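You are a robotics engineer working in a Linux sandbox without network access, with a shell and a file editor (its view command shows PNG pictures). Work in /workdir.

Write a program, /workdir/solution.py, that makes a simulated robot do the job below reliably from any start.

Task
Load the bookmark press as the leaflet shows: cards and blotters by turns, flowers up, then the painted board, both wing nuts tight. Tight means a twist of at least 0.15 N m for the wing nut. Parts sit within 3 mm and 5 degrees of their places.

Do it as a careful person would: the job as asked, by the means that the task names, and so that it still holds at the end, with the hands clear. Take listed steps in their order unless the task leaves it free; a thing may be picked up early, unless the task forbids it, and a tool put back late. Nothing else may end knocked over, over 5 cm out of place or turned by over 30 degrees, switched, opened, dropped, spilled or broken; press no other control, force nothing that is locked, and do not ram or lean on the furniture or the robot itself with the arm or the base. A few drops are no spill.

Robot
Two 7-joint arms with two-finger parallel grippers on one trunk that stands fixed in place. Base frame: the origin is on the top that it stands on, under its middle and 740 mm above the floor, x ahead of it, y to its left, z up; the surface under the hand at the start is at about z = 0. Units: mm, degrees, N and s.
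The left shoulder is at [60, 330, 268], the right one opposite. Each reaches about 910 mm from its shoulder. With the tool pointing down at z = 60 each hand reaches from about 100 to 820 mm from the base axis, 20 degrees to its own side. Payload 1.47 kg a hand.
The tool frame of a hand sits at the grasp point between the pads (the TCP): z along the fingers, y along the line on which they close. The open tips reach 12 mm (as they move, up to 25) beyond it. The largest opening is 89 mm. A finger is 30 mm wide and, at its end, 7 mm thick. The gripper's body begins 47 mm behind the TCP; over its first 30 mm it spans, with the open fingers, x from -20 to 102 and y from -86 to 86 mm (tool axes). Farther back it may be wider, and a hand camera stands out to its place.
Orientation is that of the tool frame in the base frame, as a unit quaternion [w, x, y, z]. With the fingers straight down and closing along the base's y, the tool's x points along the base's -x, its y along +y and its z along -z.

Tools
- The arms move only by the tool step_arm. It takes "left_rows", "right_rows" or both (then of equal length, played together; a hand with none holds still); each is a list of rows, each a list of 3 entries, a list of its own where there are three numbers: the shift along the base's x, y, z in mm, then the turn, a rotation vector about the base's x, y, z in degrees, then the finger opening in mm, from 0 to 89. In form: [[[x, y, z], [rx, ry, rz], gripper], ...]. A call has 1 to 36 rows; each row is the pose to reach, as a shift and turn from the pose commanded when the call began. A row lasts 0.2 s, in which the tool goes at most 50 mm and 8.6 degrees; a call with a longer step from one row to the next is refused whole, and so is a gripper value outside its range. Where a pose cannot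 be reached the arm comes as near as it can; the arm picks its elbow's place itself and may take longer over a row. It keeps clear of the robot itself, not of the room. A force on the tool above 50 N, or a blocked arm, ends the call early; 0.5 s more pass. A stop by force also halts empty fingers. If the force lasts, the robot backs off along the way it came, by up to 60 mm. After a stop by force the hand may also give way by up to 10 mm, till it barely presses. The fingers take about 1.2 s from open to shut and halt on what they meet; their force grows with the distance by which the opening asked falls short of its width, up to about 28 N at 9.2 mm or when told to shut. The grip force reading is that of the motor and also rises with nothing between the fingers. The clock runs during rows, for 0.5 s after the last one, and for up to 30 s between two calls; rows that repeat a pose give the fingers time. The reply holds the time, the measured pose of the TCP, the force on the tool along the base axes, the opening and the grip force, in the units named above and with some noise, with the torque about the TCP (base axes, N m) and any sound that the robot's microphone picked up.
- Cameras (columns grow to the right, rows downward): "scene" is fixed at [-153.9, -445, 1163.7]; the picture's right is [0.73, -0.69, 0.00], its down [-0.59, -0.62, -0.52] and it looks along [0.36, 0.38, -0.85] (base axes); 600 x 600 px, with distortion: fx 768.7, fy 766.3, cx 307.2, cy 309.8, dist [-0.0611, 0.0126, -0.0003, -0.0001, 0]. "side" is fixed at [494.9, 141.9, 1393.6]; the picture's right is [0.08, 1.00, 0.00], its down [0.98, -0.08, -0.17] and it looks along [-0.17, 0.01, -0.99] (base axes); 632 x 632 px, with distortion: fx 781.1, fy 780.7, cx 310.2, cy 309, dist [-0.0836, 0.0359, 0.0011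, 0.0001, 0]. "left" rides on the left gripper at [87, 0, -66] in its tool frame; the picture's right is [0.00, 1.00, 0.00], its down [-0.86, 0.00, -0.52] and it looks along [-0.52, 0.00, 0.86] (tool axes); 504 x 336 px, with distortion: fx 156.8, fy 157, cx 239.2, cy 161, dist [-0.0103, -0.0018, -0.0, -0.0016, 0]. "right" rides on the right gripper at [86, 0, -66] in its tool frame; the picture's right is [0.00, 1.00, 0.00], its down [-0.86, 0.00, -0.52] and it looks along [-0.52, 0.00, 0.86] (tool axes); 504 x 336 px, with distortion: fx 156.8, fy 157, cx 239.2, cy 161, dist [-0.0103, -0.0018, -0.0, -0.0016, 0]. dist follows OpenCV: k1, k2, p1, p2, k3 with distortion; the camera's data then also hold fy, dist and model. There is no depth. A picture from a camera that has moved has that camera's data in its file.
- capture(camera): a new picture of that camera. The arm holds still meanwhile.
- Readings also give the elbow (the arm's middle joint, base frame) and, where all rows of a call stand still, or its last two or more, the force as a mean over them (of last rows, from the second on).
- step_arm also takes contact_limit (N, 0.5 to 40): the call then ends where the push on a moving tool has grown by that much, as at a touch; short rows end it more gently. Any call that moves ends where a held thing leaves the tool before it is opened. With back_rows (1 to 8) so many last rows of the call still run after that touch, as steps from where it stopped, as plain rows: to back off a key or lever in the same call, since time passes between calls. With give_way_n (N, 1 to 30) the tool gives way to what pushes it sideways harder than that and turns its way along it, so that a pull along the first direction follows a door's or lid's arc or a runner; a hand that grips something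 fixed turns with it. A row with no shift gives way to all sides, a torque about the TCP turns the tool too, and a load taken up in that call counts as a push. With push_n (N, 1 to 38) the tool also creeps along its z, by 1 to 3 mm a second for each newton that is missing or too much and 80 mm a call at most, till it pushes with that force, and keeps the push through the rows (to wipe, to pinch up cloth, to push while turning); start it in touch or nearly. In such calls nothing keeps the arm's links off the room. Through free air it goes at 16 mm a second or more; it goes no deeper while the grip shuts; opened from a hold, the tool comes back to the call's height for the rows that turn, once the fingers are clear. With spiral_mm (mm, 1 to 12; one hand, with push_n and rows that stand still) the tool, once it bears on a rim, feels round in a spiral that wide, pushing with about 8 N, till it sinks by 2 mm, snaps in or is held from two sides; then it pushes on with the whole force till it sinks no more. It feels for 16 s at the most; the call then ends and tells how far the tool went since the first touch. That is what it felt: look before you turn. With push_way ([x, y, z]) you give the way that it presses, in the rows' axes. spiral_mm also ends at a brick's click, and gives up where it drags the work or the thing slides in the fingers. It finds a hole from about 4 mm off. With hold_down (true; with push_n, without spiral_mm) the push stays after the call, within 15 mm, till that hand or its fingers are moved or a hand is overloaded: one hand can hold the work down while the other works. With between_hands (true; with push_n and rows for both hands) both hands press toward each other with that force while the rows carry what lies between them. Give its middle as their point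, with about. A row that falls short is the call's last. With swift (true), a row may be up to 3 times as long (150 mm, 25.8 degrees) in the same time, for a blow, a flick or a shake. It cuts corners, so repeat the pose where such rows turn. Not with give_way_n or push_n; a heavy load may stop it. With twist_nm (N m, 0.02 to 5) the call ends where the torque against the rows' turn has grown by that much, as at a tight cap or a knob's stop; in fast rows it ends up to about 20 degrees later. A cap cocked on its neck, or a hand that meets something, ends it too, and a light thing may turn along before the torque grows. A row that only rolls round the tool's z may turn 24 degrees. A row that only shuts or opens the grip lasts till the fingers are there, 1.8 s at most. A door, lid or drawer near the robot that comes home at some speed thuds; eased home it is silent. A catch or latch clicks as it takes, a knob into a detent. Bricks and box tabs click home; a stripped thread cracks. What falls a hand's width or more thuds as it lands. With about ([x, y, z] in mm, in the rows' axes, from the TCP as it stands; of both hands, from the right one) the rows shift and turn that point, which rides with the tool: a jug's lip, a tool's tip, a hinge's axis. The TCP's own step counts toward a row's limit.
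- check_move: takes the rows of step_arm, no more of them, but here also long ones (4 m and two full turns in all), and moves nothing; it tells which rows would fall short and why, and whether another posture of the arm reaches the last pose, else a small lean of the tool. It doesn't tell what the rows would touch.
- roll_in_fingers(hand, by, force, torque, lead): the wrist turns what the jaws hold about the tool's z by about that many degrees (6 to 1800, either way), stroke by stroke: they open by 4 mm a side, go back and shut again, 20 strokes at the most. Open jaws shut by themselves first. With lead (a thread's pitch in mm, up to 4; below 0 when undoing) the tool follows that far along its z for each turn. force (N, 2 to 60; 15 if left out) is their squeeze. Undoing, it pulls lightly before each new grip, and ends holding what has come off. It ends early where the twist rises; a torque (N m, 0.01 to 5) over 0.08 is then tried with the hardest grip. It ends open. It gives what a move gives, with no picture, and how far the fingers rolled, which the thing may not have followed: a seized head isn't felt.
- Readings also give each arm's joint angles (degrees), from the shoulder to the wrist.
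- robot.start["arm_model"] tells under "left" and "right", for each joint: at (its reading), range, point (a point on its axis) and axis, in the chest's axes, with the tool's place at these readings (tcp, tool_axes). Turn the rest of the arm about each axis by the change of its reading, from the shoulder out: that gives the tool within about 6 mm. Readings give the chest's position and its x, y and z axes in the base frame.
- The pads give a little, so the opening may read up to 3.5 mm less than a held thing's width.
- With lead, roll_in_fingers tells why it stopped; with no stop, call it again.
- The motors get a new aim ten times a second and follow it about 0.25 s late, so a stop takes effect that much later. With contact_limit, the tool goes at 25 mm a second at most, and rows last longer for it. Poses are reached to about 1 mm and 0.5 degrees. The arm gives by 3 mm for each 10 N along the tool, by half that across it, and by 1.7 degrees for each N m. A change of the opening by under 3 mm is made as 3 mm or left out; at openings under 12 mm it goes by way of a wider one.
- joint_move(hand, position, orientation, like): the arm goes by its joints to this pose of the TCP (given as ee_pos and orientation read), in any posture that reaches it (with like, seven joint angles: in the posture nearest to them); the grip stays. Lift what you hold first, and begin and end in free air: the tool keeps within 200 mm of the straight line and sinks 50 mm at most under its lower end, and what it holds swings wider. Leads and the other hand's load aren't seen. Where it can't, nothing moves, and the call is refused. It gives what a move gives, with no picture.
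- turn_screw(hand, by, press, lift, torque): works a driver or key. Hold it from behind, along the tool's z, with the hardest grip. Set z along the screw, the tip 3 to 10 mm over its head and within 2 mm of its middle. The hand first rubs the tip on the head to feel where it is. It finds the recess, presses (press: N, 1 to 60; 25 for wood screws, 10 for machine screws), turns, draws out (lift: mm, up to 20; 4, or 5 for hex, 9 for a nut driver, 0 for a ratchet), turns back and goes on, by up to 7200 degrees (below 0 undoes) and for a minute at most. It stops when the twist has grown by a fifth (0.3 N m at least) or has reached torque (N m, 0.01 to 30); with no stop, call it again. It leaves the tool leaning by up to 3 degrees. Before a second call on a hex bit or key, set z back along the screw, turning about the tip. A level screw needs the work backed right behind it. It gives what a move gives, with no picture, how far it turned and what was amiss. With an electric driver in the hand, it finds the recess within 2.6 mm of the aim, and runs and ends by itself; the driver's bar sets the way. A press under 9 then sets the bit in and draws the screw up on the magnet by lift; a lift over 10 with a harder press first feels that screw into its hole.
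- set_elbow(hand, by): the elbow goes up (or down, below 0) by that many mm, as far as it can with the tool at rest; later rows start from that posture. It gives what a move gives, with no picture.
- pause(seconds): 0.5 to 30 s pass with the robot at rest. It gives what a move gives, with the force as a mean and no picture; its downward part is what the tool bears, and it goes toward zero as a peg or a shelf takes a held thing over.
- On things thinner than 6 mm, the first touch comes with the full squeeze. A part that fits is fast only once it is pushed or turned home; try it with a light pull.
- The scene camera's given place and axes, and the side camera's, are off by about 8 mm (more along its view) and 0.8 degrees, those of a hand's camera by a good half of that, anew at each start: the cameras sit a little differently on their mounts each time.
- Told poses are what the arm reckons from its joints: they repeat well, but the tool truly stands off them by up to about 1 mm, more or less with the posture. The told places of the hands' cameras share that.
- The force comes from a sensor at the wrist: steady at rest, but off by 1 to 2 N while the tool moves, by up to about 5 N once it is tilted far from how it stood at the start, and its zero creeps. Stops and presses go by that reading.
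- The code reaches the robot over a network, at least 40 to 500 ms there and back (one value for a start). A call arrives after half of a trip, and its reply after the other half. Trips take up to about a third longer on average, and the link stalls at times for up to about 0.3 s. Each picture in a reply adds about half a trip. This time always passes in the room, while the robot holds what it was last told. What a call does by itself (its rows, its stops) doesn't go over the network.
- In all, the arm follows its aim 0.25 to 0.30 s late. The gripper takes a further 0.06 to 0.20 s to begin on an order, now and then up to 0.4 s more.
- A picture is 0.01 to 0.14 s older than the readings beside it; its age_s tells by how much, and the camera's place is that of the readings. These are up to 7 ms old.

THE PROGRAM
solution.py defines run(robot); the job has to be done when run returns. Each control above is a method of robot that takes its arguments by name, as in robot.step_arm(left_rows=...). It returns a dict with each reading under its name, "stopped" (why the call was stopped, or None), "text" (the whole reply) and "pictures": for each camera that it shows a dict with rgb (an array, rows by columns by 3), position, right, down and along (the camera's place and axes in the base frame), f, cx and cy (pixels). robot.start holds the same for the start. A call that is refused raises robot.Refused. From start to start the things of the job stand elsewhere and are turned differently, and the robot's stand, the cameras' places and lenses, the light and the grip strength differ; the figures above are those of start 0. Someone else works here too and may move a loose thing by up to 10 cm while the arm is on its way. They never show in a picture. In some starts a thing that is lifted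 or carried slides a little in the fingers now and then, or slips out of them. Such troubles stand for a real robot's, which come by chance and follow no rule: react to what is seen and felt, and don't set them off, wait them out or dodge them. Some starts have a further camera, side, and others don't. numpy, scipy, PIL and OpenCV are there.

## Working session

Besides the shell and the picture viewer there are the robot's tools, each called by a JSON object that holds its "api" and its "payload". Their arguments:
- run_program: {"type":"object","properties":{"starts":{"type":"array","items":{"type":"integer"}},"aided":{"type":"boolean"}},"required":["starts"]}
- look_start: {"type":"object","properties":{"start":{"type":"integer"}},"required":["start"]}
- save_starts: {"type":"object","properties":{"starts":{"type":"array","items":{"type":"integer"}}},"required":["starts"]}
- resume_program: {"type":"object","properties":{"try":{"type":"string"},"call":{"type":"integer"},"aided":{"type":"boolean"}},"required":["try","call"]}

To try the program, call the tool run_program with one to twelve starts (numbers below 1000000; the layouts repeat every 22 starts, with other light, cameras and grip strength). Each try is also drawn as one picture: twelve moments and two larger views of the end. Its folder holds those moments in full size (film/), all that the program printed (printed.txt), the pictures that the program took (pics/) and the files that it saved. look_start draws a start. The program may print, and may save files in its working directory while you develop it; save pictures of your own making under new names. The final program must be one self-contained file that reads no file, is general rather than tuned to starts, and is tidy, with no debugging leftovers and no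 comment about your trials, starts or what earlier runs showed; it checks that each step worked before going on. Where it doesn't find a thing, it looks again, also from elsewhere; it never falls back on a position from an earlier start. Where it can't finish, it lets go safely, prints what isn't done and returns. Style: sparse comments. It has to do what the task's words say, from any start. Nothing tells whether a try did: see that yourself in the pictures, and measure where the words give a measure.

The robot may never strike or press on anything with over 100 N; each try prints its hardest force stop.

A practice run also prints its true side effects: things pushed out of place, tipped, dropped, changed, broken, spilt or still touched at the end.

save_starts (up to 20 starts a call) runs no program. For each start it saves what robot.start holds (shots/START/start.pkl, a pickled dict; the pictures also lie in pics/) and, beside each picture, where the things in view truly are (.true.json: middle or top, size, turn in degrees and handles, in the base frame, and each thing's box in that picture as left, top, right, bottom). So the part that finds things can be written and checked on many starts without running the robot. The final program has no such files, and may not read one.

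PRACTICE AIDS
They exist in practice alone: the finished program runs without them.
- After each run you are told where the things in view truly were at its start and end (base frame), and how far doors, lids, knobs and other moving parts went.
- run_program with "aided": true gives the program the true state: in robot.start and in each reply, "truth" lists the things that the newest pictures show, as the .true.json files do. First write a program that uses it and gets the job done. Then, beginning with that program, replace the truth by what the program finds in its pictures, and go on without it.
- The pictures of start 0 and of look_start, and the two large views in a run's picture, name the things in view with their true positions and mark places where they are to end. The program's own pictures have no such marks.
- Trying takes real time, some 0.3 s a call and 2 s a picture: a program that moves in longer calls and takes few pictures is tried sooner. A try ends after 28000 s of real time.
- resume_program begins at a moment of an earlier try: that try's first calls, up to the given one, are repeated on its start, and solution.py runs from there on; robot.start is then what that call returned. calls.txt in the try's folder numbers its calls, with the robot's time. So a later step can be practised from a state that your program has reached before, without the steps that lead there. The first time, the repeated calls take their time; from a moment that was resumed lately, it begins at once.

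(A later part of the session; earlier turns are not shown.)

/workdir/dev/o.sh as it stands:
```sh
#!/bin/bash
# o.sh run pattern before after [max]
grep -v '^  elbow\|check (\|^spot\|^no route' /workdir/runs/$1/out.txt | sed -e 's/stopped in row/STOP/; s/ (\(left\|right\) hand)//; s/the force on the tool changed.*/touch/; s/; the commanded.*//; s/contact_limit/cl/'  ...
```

View /workdir/dev/m0.png

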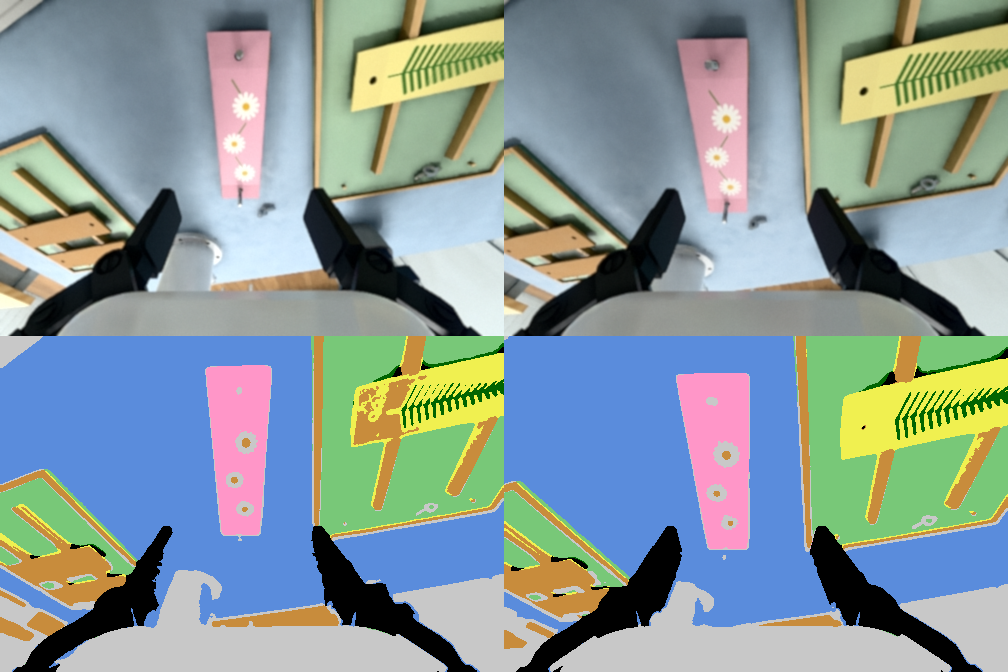

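```bash
cd /workdir && for s in 0 2 5 7 18; do echo "== $s"; grep "^grasp \[\|^held\|^threaded\|held thing" runs/022_start$s/out.txt | sed 's/\] \[0.*/]/; s/.*held thing.*/SLIP/; s/(.T.*//' | awk '/^grasp/{printf "\n%s %s%s |",$1,$2,$3; next} /^threaded/{printf " T%s",$2; next} {printf " %s",$0}' | sed 's/held //g; s/ \+/ /g' | cut -c1-200; echo; done; grep -h "^on bolt\|^pull" runs/022_*/out.txt | sed 's/(.T.*//' | paste - - | cut -c1-80
```

```text
== 0

grasp [-4.0.63 |
grasp [-4.-0.3 | [ 4.65 0.09 -12.55 0.33 -1.25 -0.05] [ 4.39 -0.26 -13.14 0.18 -0.24 0.05] T0
grasp [4. | [ 4.02 -0.2 -19.8 -0.16 0.63 0.04] [ 4.47 -0.36 -18.31 -0.21 0.33 -0.02] T0
grasp [-4.-0.43 | [ 3.99 -0.22 -12.64 0.05 -1.88 -0.01] [ 4.32 -0.17 -13.69 0.02 -0.5 -0. ] T0
grasp [4. | [ 3.87 -0.22 -14.06 -0.08 -0.24 -0.01] [ 3.8 -0.03 -13.88 -0.1 -0.19 -0.01] T0
grasp [74. | [ 73.88 0.3 -12.86 0.27 0.08 0.01] [ 58.17 -0.37 -15.83 1.61 -5.07 0.01] T0 [65.39 0.27 -6.77 -0.1 1.78 0.02] T1 [70.75 0.3 -6.46 0.2 -3.07 0. ] T2 [72.61 0.27 -6.98 0.27 -3.61 -0.01] T3 
grasp [-4.-0. | [ 4.47 -0.06 -12.21 -0.05 -0.14 0.01] [ 4.23 -0.22 -11.6 0.01 -1.29 0.06] T0 SLIP SLIP SLIP SLIP SLIP SLIP

== 2

grasp [4. |
grasp [4. | [ 3.73 -0.16 -13.61 -0.32 -0.2 0.04] [ 3.77 0.23 -13.45 -0.34 -0.13 0. ] T0
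grasp [4. | [ 3.47 0.13 -18.96 -0.31 0.16 0.03] [ 3.6 -0.25 -19.28 -0.42 0.74 0.03] T0 [ 3.47 -0.18 -18.89 -0.39 0.72 0.01] T1 [ 3.98 0.15 -19.21 -0.36 0.5 -0.06] T2
grasp [4. | [ 4.25 0.37 -16.52 -0.26 0.4 0.02] [ 3.82 0.33 -16.52 -0.21 0.47 -0.02] T0
grasp [-4.0.18 | [ 4.3 -0.09 -14.09 -0.25 -0.12 0.03] [ 4.32 -0.15 -13.99 -0.23 -0.08 -0.01] T0
grasp [14. | [ 13.21 0.97 -12.75 0.12 -0.45 0.01] [ 13.86 0.36 -13.41 0.09 -0.38 0.01] T0 [ 13.55 0.26 -13.36 0.24 -0.53 -0.02] T1
grasp [-4.0.33 | SLIP SLIP
grasp [4. |
grasp [4. |
grasp [4. |
grasp [4. |
grasp [4. |
grasp [4. |
grasp [4. |
grasp [4. |
grasp [4. |
grasp [-4.-0. |
grasp [-4.-0. |
grasp [-4.-0. |
grasp [-4.0. |
grasp [4. |
grasp [4. |
grasp [4. |
grasp [4. |
grasp [4. |
grasp [4. |
grasp [-4.-0. |
grasp [-4.0. |
grasp [-4.-0. |
grasp [-4.0. |
grasp [4. |
grasp [4. |
grasp [4. |
grasp [4. |
grasp [4. |
grasp [-4.0. |
grasp [-4.0. |
grasp [-4.-0. |
grasp [-4.-0. |

== 5

grasp [4. |
grasp [-4.0.2 |
grasp [4. | [ 4.22 0.47 -12.83 -0. -0.38 0.01] [ 4.1 0.04 -13.23 -0.05 -0.23 -0.01] T0
grasp [4. | [ 3.66 0.06 -13.89 -0. -0.48 0.04] [ 3.95 -0.02 -13.8 -0.13 -0.55 -0.02] T0
grasp [4. | [ 3.82 0.23 -12.89 0.21 -0.29 0.02] [ 4.25 0.09 -13.2 0.16 -0.26 -0.01] T0
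grasp [4. | [ 3.79 0.08 -14.33 0.19 0.04 -0.01] [ 3.84 0.06 -14.14 0.07 0.14 -0.02] T0
grasp [24. | [ 24.22 0.31 -12.96 0.11 0.05 0.01] [ 24.09 0.34 -12.66 0.13 0.05 0.01] T0
grasp [-4.-0. | [ 5.61 0.59 -14.05 0.15 0.01 0.01] [ 4.66 0.05 -13.31 0.15 0.16 0.04] T0 SLIP SLIP SLIP SLIP

== 7

grasp [4. |
grasp [4. | [ 3.9 -0.16 -13.89 0.3 -0.31 0.04] [ 3.5 0.28 -13.82 0.27 -0.19 0.05] T0 [ 3.74 -0.07 -14.35 0.25 -0.18 0.03] T1
grasp [4. | [ 4.02 -0.33 -14.41 0.07 -0.35 -0.01] [ 4.18 -0.29 -14.27 0.07 -0.23 -0.01] T0
grasp [4. | [ 3.75 0.03 -13.91 0.27 -0.61 0.02] [ 3.46 -0.09 -13.97 0.27 -0.57 -0. ] T0
grasp [-4.-0.28 | SLIP
grasp [24. | [ 25.24 0.11 -18.57 0.48 2.41 0.02] [ 25.79 0.21 -18. 0.49 2.44 0.06] T0
grasp [24. | [ 24.45 -0.02 -16.79 0.28 5.83 -0.03] [ 24.93 0.2 -16.47 0.33 5.77 0.02] T0
grasp [4. | [ 5. -0.02 -13.48 0.52 -0.1 0.01] [ 4.4 -0.05 -13.16 0.51 -0.12 0.01] T0 SLIP SLIP

== 18

grasp [-4.0.77 | SLIP SLIP
grasp [-4.0.29 | [ 4.77 -0.1 -12.2 0.14 -0.99 -0.04] [ 4.64 0.04 -12.71 0.11 -0.43 0.04] T0
grasp [4. | [ 3.97 -0.41 -14.5 -0.12 -0.55 0. ] [ 3.92 0.08 -13.69 -0.27 -2.83 -0.02] T0 [ 4.22 0.2 -13.62 -0.2 -2.98 -0.01] T1
grasp [-4.0.33 | [ 4.1 -0.16 -12.96 0.02 -1.14 -0.01] [ 4.3 -0.3 -14.06 0.01 -0.14 -0. ] T0
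grasp [4. | [ 4.41 0.05 -13.63 -0.28 -0.39 0.01] [ 4.05 0.15 -13.3 -0.3 -0.51 -0.04] T0
grasp [-4.0.24 | [ 3.51 -0.5 -11.37 0.16 -0.77 -0.03] [ 3.26 -0.23 -12.31 0.1 -0.11 0.02] T0
grasp [-4.-0.52 | SLIP SLIP
grasp [54. | [ 53.83 -0.26 -15.27 -0.44 2.14 0.01] [ 54.16 -0.4 -15.63 -0.39 2.2 -0.01] T0 SLIP SLIP SLIP SLIP SLIP SLIP SLIP

on bolt [-0.42 -0.04 -2.2 -0.09 0.11 0.03] 	pull 2.2 
on bolt [-0.31 0.53 -2. -0.13 0.14 0.08] 	pull 2.0999999999999996 
on bolt [ 0.09 -0.26 -1.8 -0.13 0.11 -0.03] 	pull 1.9 
on bolt [-0.32 0.06 -2.1 -0.41 0.01 -0.26] 	pull 3.1 
on bolt [-0.37 -0.31 -1.89 -0.13 0.28 0.16] 	pull 1.8000000000000003 
on bolt [-0.5 0.13 -2. -0.13 -0.22 0.06] 	pull 2.0999999999999996 
on bolt [-0.34 0.21 -2.3 -0.13 -0. -0. ] 	pull 1.9 
on bolt [ 0.21 0.38 -2.4 -0.13 0.11 -0.03] 	pull 2.6 
on bolt [-0.67 -0.12 -2.2 -0.2 -0.03 0.11] 	pull 2.5 
on bolt [-0.43 0.19 0.2 0.16 -0.16 -0. ] 	pull 2.6999999999999997 
on bolt [ 0.21 -0.17 -0.3 -0.11 -0. -0. ] 	pull 2.6999999999999997 
on bolt [ 0.48 -0.15 -1.5 -0.13 0.02 -0.36] 	pull 2.1 
on bolt [-0.24 0.08 -1.6 0.32 -0.24 0.08] 	pull 2.0 
on bolt [-0.26 -0.43 -2.1 -0. -0. 0. ] 	pull 2.4000000000000004 
on bolt [ 0.49 -0.18 -2.1 0.1 -0.1 -0.06] 	pull 2.0 
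on bolt [ 0.73 -0.25 -2.7 0. -0.16 0. ] 	pull 2.9000000000000004 
on bolt [-0.28 -0.28 -2.3 -0.27 -0.11 0.03] 	pull 2.0 
on bolt [-0.29 -0.05 -2.3 -0.02 -0.03 -0.11] 	pull 2.5 
on bolt [ 0.29 -0.32 -2.4 -359.89 0.23 -0.11] 	pull 3.1999999999999997 
```

```bash
cd /workdir && for s in 3 13; do dev/o.sh 022_start$s 'STEP the first' 0 1500 | grep "^nut\|^grasp\|TROUBLE\|held thing\|^taken\|STEP" | cut -c1-170 | head -42; done
```

```text
STEP the first wing nut real 724
nut left [ 136. -136. 7.] [ 132.54 -133.7 14.61 90.06 0. 113. ] [ 140.83 -133.69 11.09] 0.7 ('T', [140.0, -133.0, 11.0], 90.0, 113)
grasp left [ 158.49 -133.67 31.11 0.06 65. 0. ] 45 0.13 True
nut right [ 140.83 -133.69 11.09] [ 130.14 -139.5 14.61 81.08 0. 113. ] [ 138.33 -140.78 11.09] 0.57 ('T', [138.0, -141.0, 11.0], 82.0, 113)
grasp left [ 155.78 -143.52 31.11 -8.92 65. 0. ] 45 0.13 True
nut right [ 138.33 -140.78 11.09] [ 129.89 -139.65 14.61 80.35 0. 113. ] [ 138.06 -141.04 11.09] 0.65 ('T', [138.0, -141.0, 11.0], 81.0, 113)
grasp left [ 155.48 -144. 31.11 -9.65 65. 0. ] 45 0.13 True
nut right [ 138.06 -141.04 11.09] [ 129.83 -139.15 14.61 79.06 0. 113. ] [ 137.96 -140.72 11.09] 0.6 ('T', [138.0, -141.0, 11.0], 81.0, 113)
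grasp left [ 151.38 -143.31 31.11 -10.94 65. 0. ] 45 0.53 True
  l 870.8 [ 151.1 -144.1 37.5 -11.22 65.22 -0.51] 20.8 [-0.8, -0.1, 1.3] -0.05  STOP 1: the held thing left the tool
nut right [ 137.96 -140.72 11.09] [ 129.52 -139.44 14.64 84.42 6.02 108. ] [ 138.01 -140.56 11.87] 0.74 ('T', [138.0, -141.0, 12.0], 84.0, 101)
grasp left [ 149.6 -141.87 31.1 -5.58 65. 0. ] 45 1.1 True
nut right [ 138.01 -140.56 11.87] [ 131.82 -140.77 14.61 84. 0. 113. ] [ 140.06 -141.64 11.09] 0.66 ('T', [141.0, -142.0, 11.0], 85.0, 113)
grasp left [ 157.63 -143.48 31.11 -6. 65. 0. ] 45 0.13 True
nut right [ 140.06 -141.64 11.09] [ 131.71 -141. 14.61 83.61 0. 113. ] [ 139.94 -141.92 11.09] 0.65 ('T', [141.0, -142.0, 11.0], 84.0, 113)
grasp left [ 153.52 -143.45 31.11 -6.39 65. 0. ] 45 0.53 True
  l 1079.1 [ 151.4 -143.5 37.2 -6.14 65.48 0.41] 20.8 [-1.2, -0.3, 1.3] -0.09  STOP 1: the held thing left the tool
nut right [ 139.94 -141.92 11.09] [ 133.31 -142.31 14.61 85.84 0. 113. ] [ 141.58 -142.91 11.09] 0.65 ('T', [142.0, -143.0, 11.0], 86.0, 113)
grasp left [ 155.2 -143.91 31.11 -4.16 65. 0. ] 45 0.53 True
nut right [ 141.58 -142.91 11.09] [ 133.49 -143.5 13.18 90.97 -0.65 102.98] [ 142.26 -143.33 11.15] 0.71 ('T', [143.0, -144.0, 12.0], 91.0, 101)
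TROUBLE the nut does not stand up
nut left [ 140. -148. 7.] [ 134.79 -144.66 14.69 91.91 -5.46 108.63] [ 143.31 -144.1 11.83] 0.67 ('T', [143.0, -144.0, 12.0], 91.0, 101)
grasp left [ 158.81 -146.67 31.11 -13.09 65. 0. ] 44 0.32 True
nut right [ 143.31 -144.1 11.83] [ 133.33 -142.9 12.89 89.68 -1.03 99.62] [ 142.2 -142.93 11.38] 0.7 ('T', [143.0, -144.0, 12.0], 91.0, 101)
grasp left [ 154.57 -142.98 34.99 -0.32 45. 0. ] 45 0.09 True
nut right [ 460. -225. 0.] [ 450.31 -223.38 0. 86.04 0. 0. ] [ 450.31 -223.38 9. ] 0.32 ('T', [450.0, -223.0, 10.0], 87.0, 0)
taken [ -0.31 0.73 -34.9 -0. -0. -0. ] ('T', [450.0, -224.0, 10.0], 86.0, 0)
STEP the second wing nut real 2047
nut right [148. -22. 7.] [153.06 -31.96 12.83 239.16 -12.88 93.97] [145.28 -27.47 12.22] 1.01 ('T', [145.0, -29.0, 12.0], -121.0, 98)
grasp right [141.7 -24.84 40.01 119.16 -12. 0. ] 43 1.15 False
nut right [ 550. -270. 0.] [ 550.45 -261.27 8.61 -2.56 0. 113. ] [ 550.08 -269.55 5.09] 0.55 ('T', [548.0, -269.0, 6.0], -1.0, 101)
grasp right [ 549.29 -287.2 25.11 -92.56 65. 0. ] 45 0.13 True
nut right [ 520. -315. 0.] [ 520.94 -315.07 0. 180.17 0. 0. ] [ 520.94 -315.07 9. ] 0.28 ('T', [519.0, -315.0, 10.0], 0.0, 0)
taken [ 0.23 0.5 -35.1 -0. -0. -0. ] ('T', [520.0, -315.0, 10.0], 0.0, 0)
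STEP the first wing nut real 578
nut right [ 214. -316. 7.] [ 217.21 -322.16 13.75 163.3 -6.83 104.35] [ 219.46 -313.73 11.54] 0.87 ('T', [220.0, -314.0, 12.0], 162.0, 99)
grasp left [ 225.77 -301.55 31.11 58.3 65. 0. ] 45 1.08 True
nut right [ 219.46 -313.73 11.54] [ 212.78 -327.72 13.08 121.29 -2.06 102.06] [ 220.26 -323.09 11.2 ] 0.96 ('T', [221.0, -323.0, 12.0], 121.0, 101)
grasp right [ 223.61 -319.13 39.59 121.29 -25. 10. ] 29 1.31 False
nut right [ 400. -150. 0.] [ 402.05 -152.66 6.86 180.03 1.25 95.78] [ 402.06 -143.7 5.95] 0.68 ('T', [402.0, -144.0, 6.0], -179.0, 101)
grasp right [ 402.07 -131.33 28.99 90.03 45. 0. ] 45 0.09 True
nut right [ 355. -180. 0.] [ 353.74 -188.18 0. -0.31 0. 0. ] [ 353.74 -188.18 9. ] 0.26 ('T', [356.0, -188.0, 10.0], -180.0, 0)
TROUBLE the nut does not stand between the fingers
nut right [ 118. -602. 7.] [ 114.97 -605.68 8.61 105.03 0. 113. ] [ 122.97 -603.53 5.09] 0.35 ('T', [123.0, -604.0, 5.0], 106.0, 113)
grasp right [ 140.03 -598.95 25.11 15.03 65. 0. ] 45 0.13 True
  r 770.2 [ 139.8 -598.6 28.7 14.88 64.88 0.06] 20.7 [0.4, -0.7, 0.6] -0.13  STOP 1: the held thing left the tool
nut right [ 122.97 -603.53 5.09] [ 110.19 -601.39 6.89 119.26 0.87 99.95] [ 117.94 -597.08 5.33] 0.67 ('T', [118.0, -598.0, 6.0], 120.0, 101)
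grasp right [ 124.65 -593.34 29.46 29.26 -25. 0. ] 45 0.04 False
nut right [430. -60. 0.] [429.7 -67.02 8.61 180.59 0. 113. ] [429.62 -58.74 5.09] 0.59 ('T', [431.0, -58.0, 5.0], -179.0, 113)
grasp right [429.44 -41.07 25.11 90.59 65. 0. ] 45 0.13 True
  r 827.7 [429. -41.1 29.3 90.57 65.11 -0.31] 21.2 [0.7, -1.0, 1.0] -0.16  STOP 1: the held thing left the tool
nut right [429.62 -58.74 5.09] [423.55 -68.8 8.61 192.43 0. 113. ] [421.77 -60.71 5.09] 0.64 ('T', [423.0, -60.0, 5.0], -169.0, 113)
grasp right [417.97 -43.46 25.11 102.43 65. 0. ] 45 0.13 True
nut right [ 370. -225. 0.] [ 371.58 -232.47 0. 14.57 0. 0. ] [ 371.58 -232.47 9. ] 0.33 ('T', [372.0, -232.0, 10.0], -165.0, 0)
taken [ -0. 0.34 -34.1 -0. -0. -0. ] ('T', [372.0, -232.0, 10.0], -165.0, 0)
STEP the second wing nut real 1528
nut right [ 378. -140. 7.] [ 376.18 -139.42 0. -3.19 0. 0. ] [ 376.18 -139.42 9. ] 0.38 ('T', [377.0, -140.0, 10.0], 177.0, 0)
nut right [ 376.18 -139.42 0. ] [ 375.39 -139.54 0. 176.99 0. 0. ] [ 375.39 -139.54 9. ] 0.46 ('T', [377.0, -140.0, 10.0], 177.0, 0)
taken [ 0.04 -0.26 -34.1 0. -0. -0. ] ('T', [376.0, -139.0, 10.0], 177.0, 0)
```

```bash
cd /workdir && dev/o.sh 022_start3 'grasp left \[ 15' 0 7 4 | cut -c1-150;  dev/o.sh 022_start13 'grasp right \[ 140.03\|grasp right \[429.44\|grasp right \[417.97' 0 6 3 | cut -c1-150; dev/o.sh 022_start0 'grasp \[74' 10 32 | cut -c1-170
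```

```text
grasp left [ 158.49 -133.67 31.11 0.06 65. 0. ] 45 0.13 True
  l 668.5 [ 158.6 -133.1 70.9 -0.15 64.93 -0.23] 44.9 [-0.7, -0.1, -0.1] 0.01   
  l 669.7 [ 157.9 -134. 53.4 -0.15 65. -0.23] 44.9 [-1.0, 0.3, 0.2] 0.06   
  l 672.0 [ 158.4 -134.3 35.3 0.08 65.09 -0.08] 44.9 [-0.6, -0.2, 0.0] 0.01 {'cl': 3}  
  l 673.7 [ 158.5 -134.1 33. 0.08 65. -0.08] 44.9 [-0.6, -0.3, 0.2] 0.0 {'cl': 3} STOP 5: touch
  l 674.7 [ 158.6 -134.1 34.8 0.08 65.09 -0.08] 44.9 [-0.5, -0.3, 0.2] -0.01   
  l 676.4 [ 158.5 -134.1 34.7 0. 65.09 0. ] 20.8 [-0.6, -0.3, 0.0] -0.01   
  l 677.8 [ 157.9 -133.9 64.2 0.23 65. 0.15] 20.8 [-0.7, -0.1, -0.2] 0.01   
--
grasp left [ 155.78 -143.52 31.11 -8.92 65. 0. ] 45 0.13 True
  l 734.2 [ 155.8 -142.9 71.5 -8.69 64.61 0.2 ] 45.5 [-0.4, -0.2, 0.3] 0.0   
  l 735.4 [ 155.7 -144.1 53.4 -9.36 65.01 -0.39] 45.5 [-0.4, -0.5, 0.3] -0.03   
  l 737.7 [ 155.7 -143.4 34.9 -9.13 65.01 -0.24] 45.5 [-0.5, -0.4, 0.1] -0.03 {'cl': 3}  
  l 739.4 [ 155.8 -143.6 34.5 -8.98 65.02 -0.01] 45.9 [-0.6, -0.3, 0.7] -0.04 {'cl': 3} STOP 4: touch
  l 740.5 [ 155.6 -143.4 36.4 -9.13 65.01 -0.24] 45.5 [-0.5, -0.4, 0.1] -0.02   
  l 742.1 [ 155.6 -143.4 36.4 -8.98 65.02 -0.01] 20.8 [-0.3, -0.4, 0.2] -0.01   
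  l 743.6 [ 155.6 -143.4 66.2 -8.76 65.03 0.13] 20.8 [-0.8, -0.3, 0.4] -0.01   
--
grasp left [ 155.48 -144. 31.11 -9.65 65. 0. ] 45 0.13 True
  l 798.5 [ 156. -144. 71. -9.92 64.98 -0.2 ] 45.5 [-0.6, -0.2, 0.0] 0.0   
  l 799.8 [ 155.1 -143.8 52.8 -10.16 65.07 -0.36] 45.5 [-0.6, -0.2, -0.1] -0.01   
  l 801.8 [ 155.3 -144.2 35. -9.92 64.98 -0.2 ] 45.5 [-0.6, -0.2, 0.0] 0.01 {'cl': 3}  
  l 803.4 [ 155.3 -144.4 34.5 -9.78 64.99 0.03] 45.9 [-0.8, 0.0, 0.5] 0.01 {'cl': 3} STOP 4: touch
  l 804.4 [ 155.6 -144.4 35.4 -9.94 65.08 -0.22] 45.9 [-0.6, -0.4, -0.1] -0.02   
  l 805.9 [ 155.4 -144.5 36.6 -10.15 64.97 -0.34] 20.8 [-0.7, -0.2, -0.2] 0.0   
  l 807.4 [ 155.4 -143.9 66. -9.94 65.08 -0.22] 20.8 [-0.7, -0.2, -0.1] -0.01   
--
grasp left [ 151.38 -143.31 31.11 -10.94 65. 0. ] 45 0.53 True
  l 862.5 [ 151.5 -142.7 71. -10.69 64.88 -0.13] 45.9 [-0.9, -0.2, -0.2] -0.02   
  l 863.8 [ 151.7 -143.3 53. -10.78 64.89 -0.05] 45.5 [-0.8, -0.3, 0.1] -0.02   
  l 865.8 [ 151.6 -143.6 35.1 -10.78 64.89 -0.05] 45.5 [-0.8, -0.5, 0.2] -0.04 {'cl': 3}  
  l 867.8 [ 151.6 -143.1 32.8 -10.78 64.89 -0.05] 45.9 [-1.1, -0.1, 0.7] -0.01 {'cl': 3} STOP 6: touch
  l 869.0 [ 151.9 -143.3 35.1 -10.78 64.89 -0.05] 45.9 [-0.9, -0.3, 0.0] -0.03   
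  l 870.8 [ 151.1 -144.1 37.5 -11.22 65.22 -0.51] 20.8 [-0.8, -0.1, 1.3] -0.05  STOP 1: the held thing left the tool
  l 872.3 [ 151.1 -144.2 67.4 -11.2 65.13 -0.48] 20.8 [-0.9, -0.6, -0.1] -0.06   
grasp right [ 140.03 -598.95 25.11 15.03 65. 0. ] 45 0.13 True
  r 763.5 [ 139.3 -598.3 64.3 14.86 64.78 0.03] 44.9 [0.1, -0.9, 0.4] -0.14   
  r 764.5 [ 139.6 -598.2 47.1 14.88 64.88 0.06] 44.9 [0.4, -0.7, 0.4] -0.13   
  r 766.3 [ 140.1 -598.9 29.2 14.86 64.78 0.03] 44.9 [0.2, -0.8, 1.1] -0.14 {'cl': 3}  
  r 767.9 [ 140.2 -598.7 26.8 14.97 64.71 0.24] 44.9 [0.4, -0.7, 0.8] -0.13 {'cl': 3} STOP 5: touch
  r 768.7 [ 140.3 -598.8 29.2 15.09 64.77 0.18] 44.9 [0.2, -0.6, 0.3] -0.1   
  r 770.2 [ 139.8 -598.6 28.7 14.88 64.88 0.06] 20.7 [0.4, -0.7, 0.6] -0.13  STOP 1: the held thing left the tool
--
grasp right [429.44 -41.07 25.11 90.59 65. 0. ] 45 0.13 True
  r 821.6 [429.4 -41. 64.5 90.57 65.11 -0.31] 45.3 [1.0, -0.4, 0.6] -0.2   
  r 822.6 [429.3 -40.8 46.9 90.25 65.11 -0.51] 45.3 [0.6, -0.7, 0.7] -0.15   
  r 824.5 [429.3 -41.2 28.9 90.57 65.11 -0.31] 45.3 [0.8, -0.7, 1.1] -0.17 {'cl': 3}  
  r 825.8 [429.3 -41. 27.3 90.51 65. -0.25] 45.3 [0.8, -0.4, 1.4] -0.19 {'cl': 3} STOP 4: touch
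  r 826.6 [429. -41.1 29.3 90.57 65.11 -0.31] 45.3 [0.0, -0.8, 0.8] -0.07   
  r 827.7 [429. -41.1 29.3 90.57 65.11 -0.31] 21.2 [0.7, -1.0, 1.0] -0.16  STOP 1: the held thing left the tool
--
grasp right [417.97 -43.46 25.11 102.43 65. 0. ] 45 0.13 True
  r 846.8 [418.3 -43.8 65.4 102.37 64.9 -0.22] 44.9 [0.3, -0.9, 1.0] -0.08   
  r 847.9 [417.9 -43.9 47. 102.37 64.9 -0.22] 44.9 [0.8, -0.7, 0.8] -0.16   
  r 849.7 [418. -43.3 29. 102.37 64.9 -0.22] 44.9 [0.4, -0.7, 1.3] -0.1 {'cl': 3}  
  r 851.5 [417.9 -42.8 24. 102.29 64.79 -0.19] 44.9 [0.5, -0.5, 2.0] -0.12 {'cl': 3}  
  r 852.9 [417.3 -43.3 24.2 102.29 64.79 -0.19] 36.1 [0.0, -0.2, 2.7] -0.19   
  r 854.4 [417.9 -43.5 52.7 102.28 65.09 0.23] 36.1 [0.2, -0.6, 0.3] -0.09   
```

```bash
cd /workdir && cat dev/sh.py && cat dev/t9.py | head -40 && cat dev/build.py && cat dev/t6.py
```

```text
exec(open('/workdir/dev/data.py').read())
def shots_of(run):
    f=open(glob.glob(f'/workdir/runs/{run}/shots.pkl')[0],'rb'); out=[]
    while True:
        try: p,g,m,pose,gap,hold,side,T=pickle.load(f)
        except EOFError: return out
        p['rgb']=cv2.imdecode(p['rgb'],1); s=Shot(p,g,m,pose,gap,PIL); s.side=side; s.T=T; out.append(s)
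def tr(s,n): return [t for t in s.T if n in t['name'] and 'tray' not in t['name']]
if __name__=='__main__' and sys.argv[0].endswith('sh.py'):
    ims=[]
    for a in sys.argv[1:]:
        if 'start' in a: S=shots_of(a)
        elif a.endswith('l'): ims.append(PAL[S[int(a[:-1])].labels])
        else: ims.append(S[int(a)].raw)
    save('/workdir/dev/m0.png',tile(ims,2 if len(ims)<=4 else 3))
import sys
sys.argv=['x']+sys.argv[1:]
exec(open('dev/sh.py').read())
import os
if not os.path.exists('/tmp/hov.pkl'):
    H=[]
    for r in sorted(glob.glob('runs/01[789]_*')):
        S=shots_of(r[5:])
        for i,s in enumerate(S):
            if abs(s.gap-74)<1.5:
                t=[t for t in s.T if t['name'] in KIND and length(np.array(t['centre'][:2])-s.hand[:2])<30 and t['name']!='press base']
                if t:
                    t=max(t,key=lambda t:t['centre'][2])
                    if t['tilt']<30: H.append((r[5:],i,s,t))
    pickle.dump(H,open('/tmp/hov.pkl','wb'))
H=pickle.load(open('/tmp/hov.pkl','rb'))
E=[]
for r,i,s,t in H:
    if abs(s.hand[2]-110)<1 or abs(s.hand[2]-130)<1: continue
    k=KIND[t['name']]; g=offset(*t['centre'],t['yaw'])+offset(z=THICKNESS[k]/2)
    p=sheet_near([s],k,g*[1,1,0,1,1,1]+offset(z=22)+np.random.default_rng(i).normal(0,[5,5,0,3,0,0]),None)
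    if p is None: print(r,i,k,'NONE'); continue
    e=relative(g,p); e[3]=wrap(e[3],180); e[4]=length(p[4:])-t['tilt']; E.append(e[:5])
    if np.abs(e[:5]).max()>1.8: print(r,i,k,s.hand[2].round(),e[:5],t['tilt'])
print(len(H),np.median(np.abs(E),0),np.std(E,0))
import glob,sys,re
s=''.join(open(f).read() for f in sorted(glob.glob('/workdir/dev/src/*.py')))
if 'final' in sys.argv: s=''.join(l for l in s.splitlines(True) if not l.lstrip().startswith('dbg('))
else: s+=open('/workdir/dev/dbg.py').read()
for f in sys.argv[1:]:
    if f.endswith('.py'): s+=open(f).read()
compile(s,'solution.py','exec'); open('/workdir/solution.py','w').write(s); print(s.count('\n'),'lines')
exec(open('dev/data.py').read())
import json
class R: Refused=IOError
for s in map(int,sys.argv[1:] or range(22)):
    r=R(); r.start=pickle.load(open(f'shots/{s}/start.pkl','rb')); j=Job(r); th={}
    for f in glob.glob(f'shots/{s}/pics/*.true.json'):
        for t in json.load(open(f))['things']: th[(t['name'],tuple(t['centre']))]=t
    T=list(th.values()); get=lambda n:[t for t in T if n in t['name'] and 'tray' not in t['name']]
    L=get('leaflet')[0]['centre']; j.room.leaflet_foot=L[0]-96;j.room.leaflet_middle=L[1];j.room.leaflet_half=220
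    if L[1]<0: j.room.wall=-890
    b=get('base')[0]; j.room.press=P=offset(*b['centre'][:2],14,b['yaw'])
    o=[s,P[[0,1,3]],round(float(j.press_strain(P)),2),[[round(float(j.bolt_strains(a,P,e)[1].min()),1) for a in j.arms] for e in(-1,1)]]
    for n in('base','card','daisy','fern','board'):
        w=n[0]+':'
        for t in get(n):
            sh=offset(*t['centre'],t['yaw']); p=j.plan_pick(n,sh)
            if p is None: w+='-'; continue
            c=p[1]+j.grasp_strains(p[0],n,sh); w+=p[0].side[0]+('(%d %.1f)'%(c.argmin()%9,c.min()) if c.min()>.25 else '')
        o.append(w)
    print(*o)
print([a.rest_joints for a in j.arms])
J=j; sys.argv=["x"]; exec(open('dev/t8.py').read())
j=J; j.room.press=None
for tag in('new','own'):
    P=np.array([a[7] for a in A if a[0]==tag and a[2]<300]); m=np.minimum(*j.arms[1].margins(P,False)[:2]); print(tag,np.percentile(m[m>-500],[2,10,25,50,75,90,98]))
```

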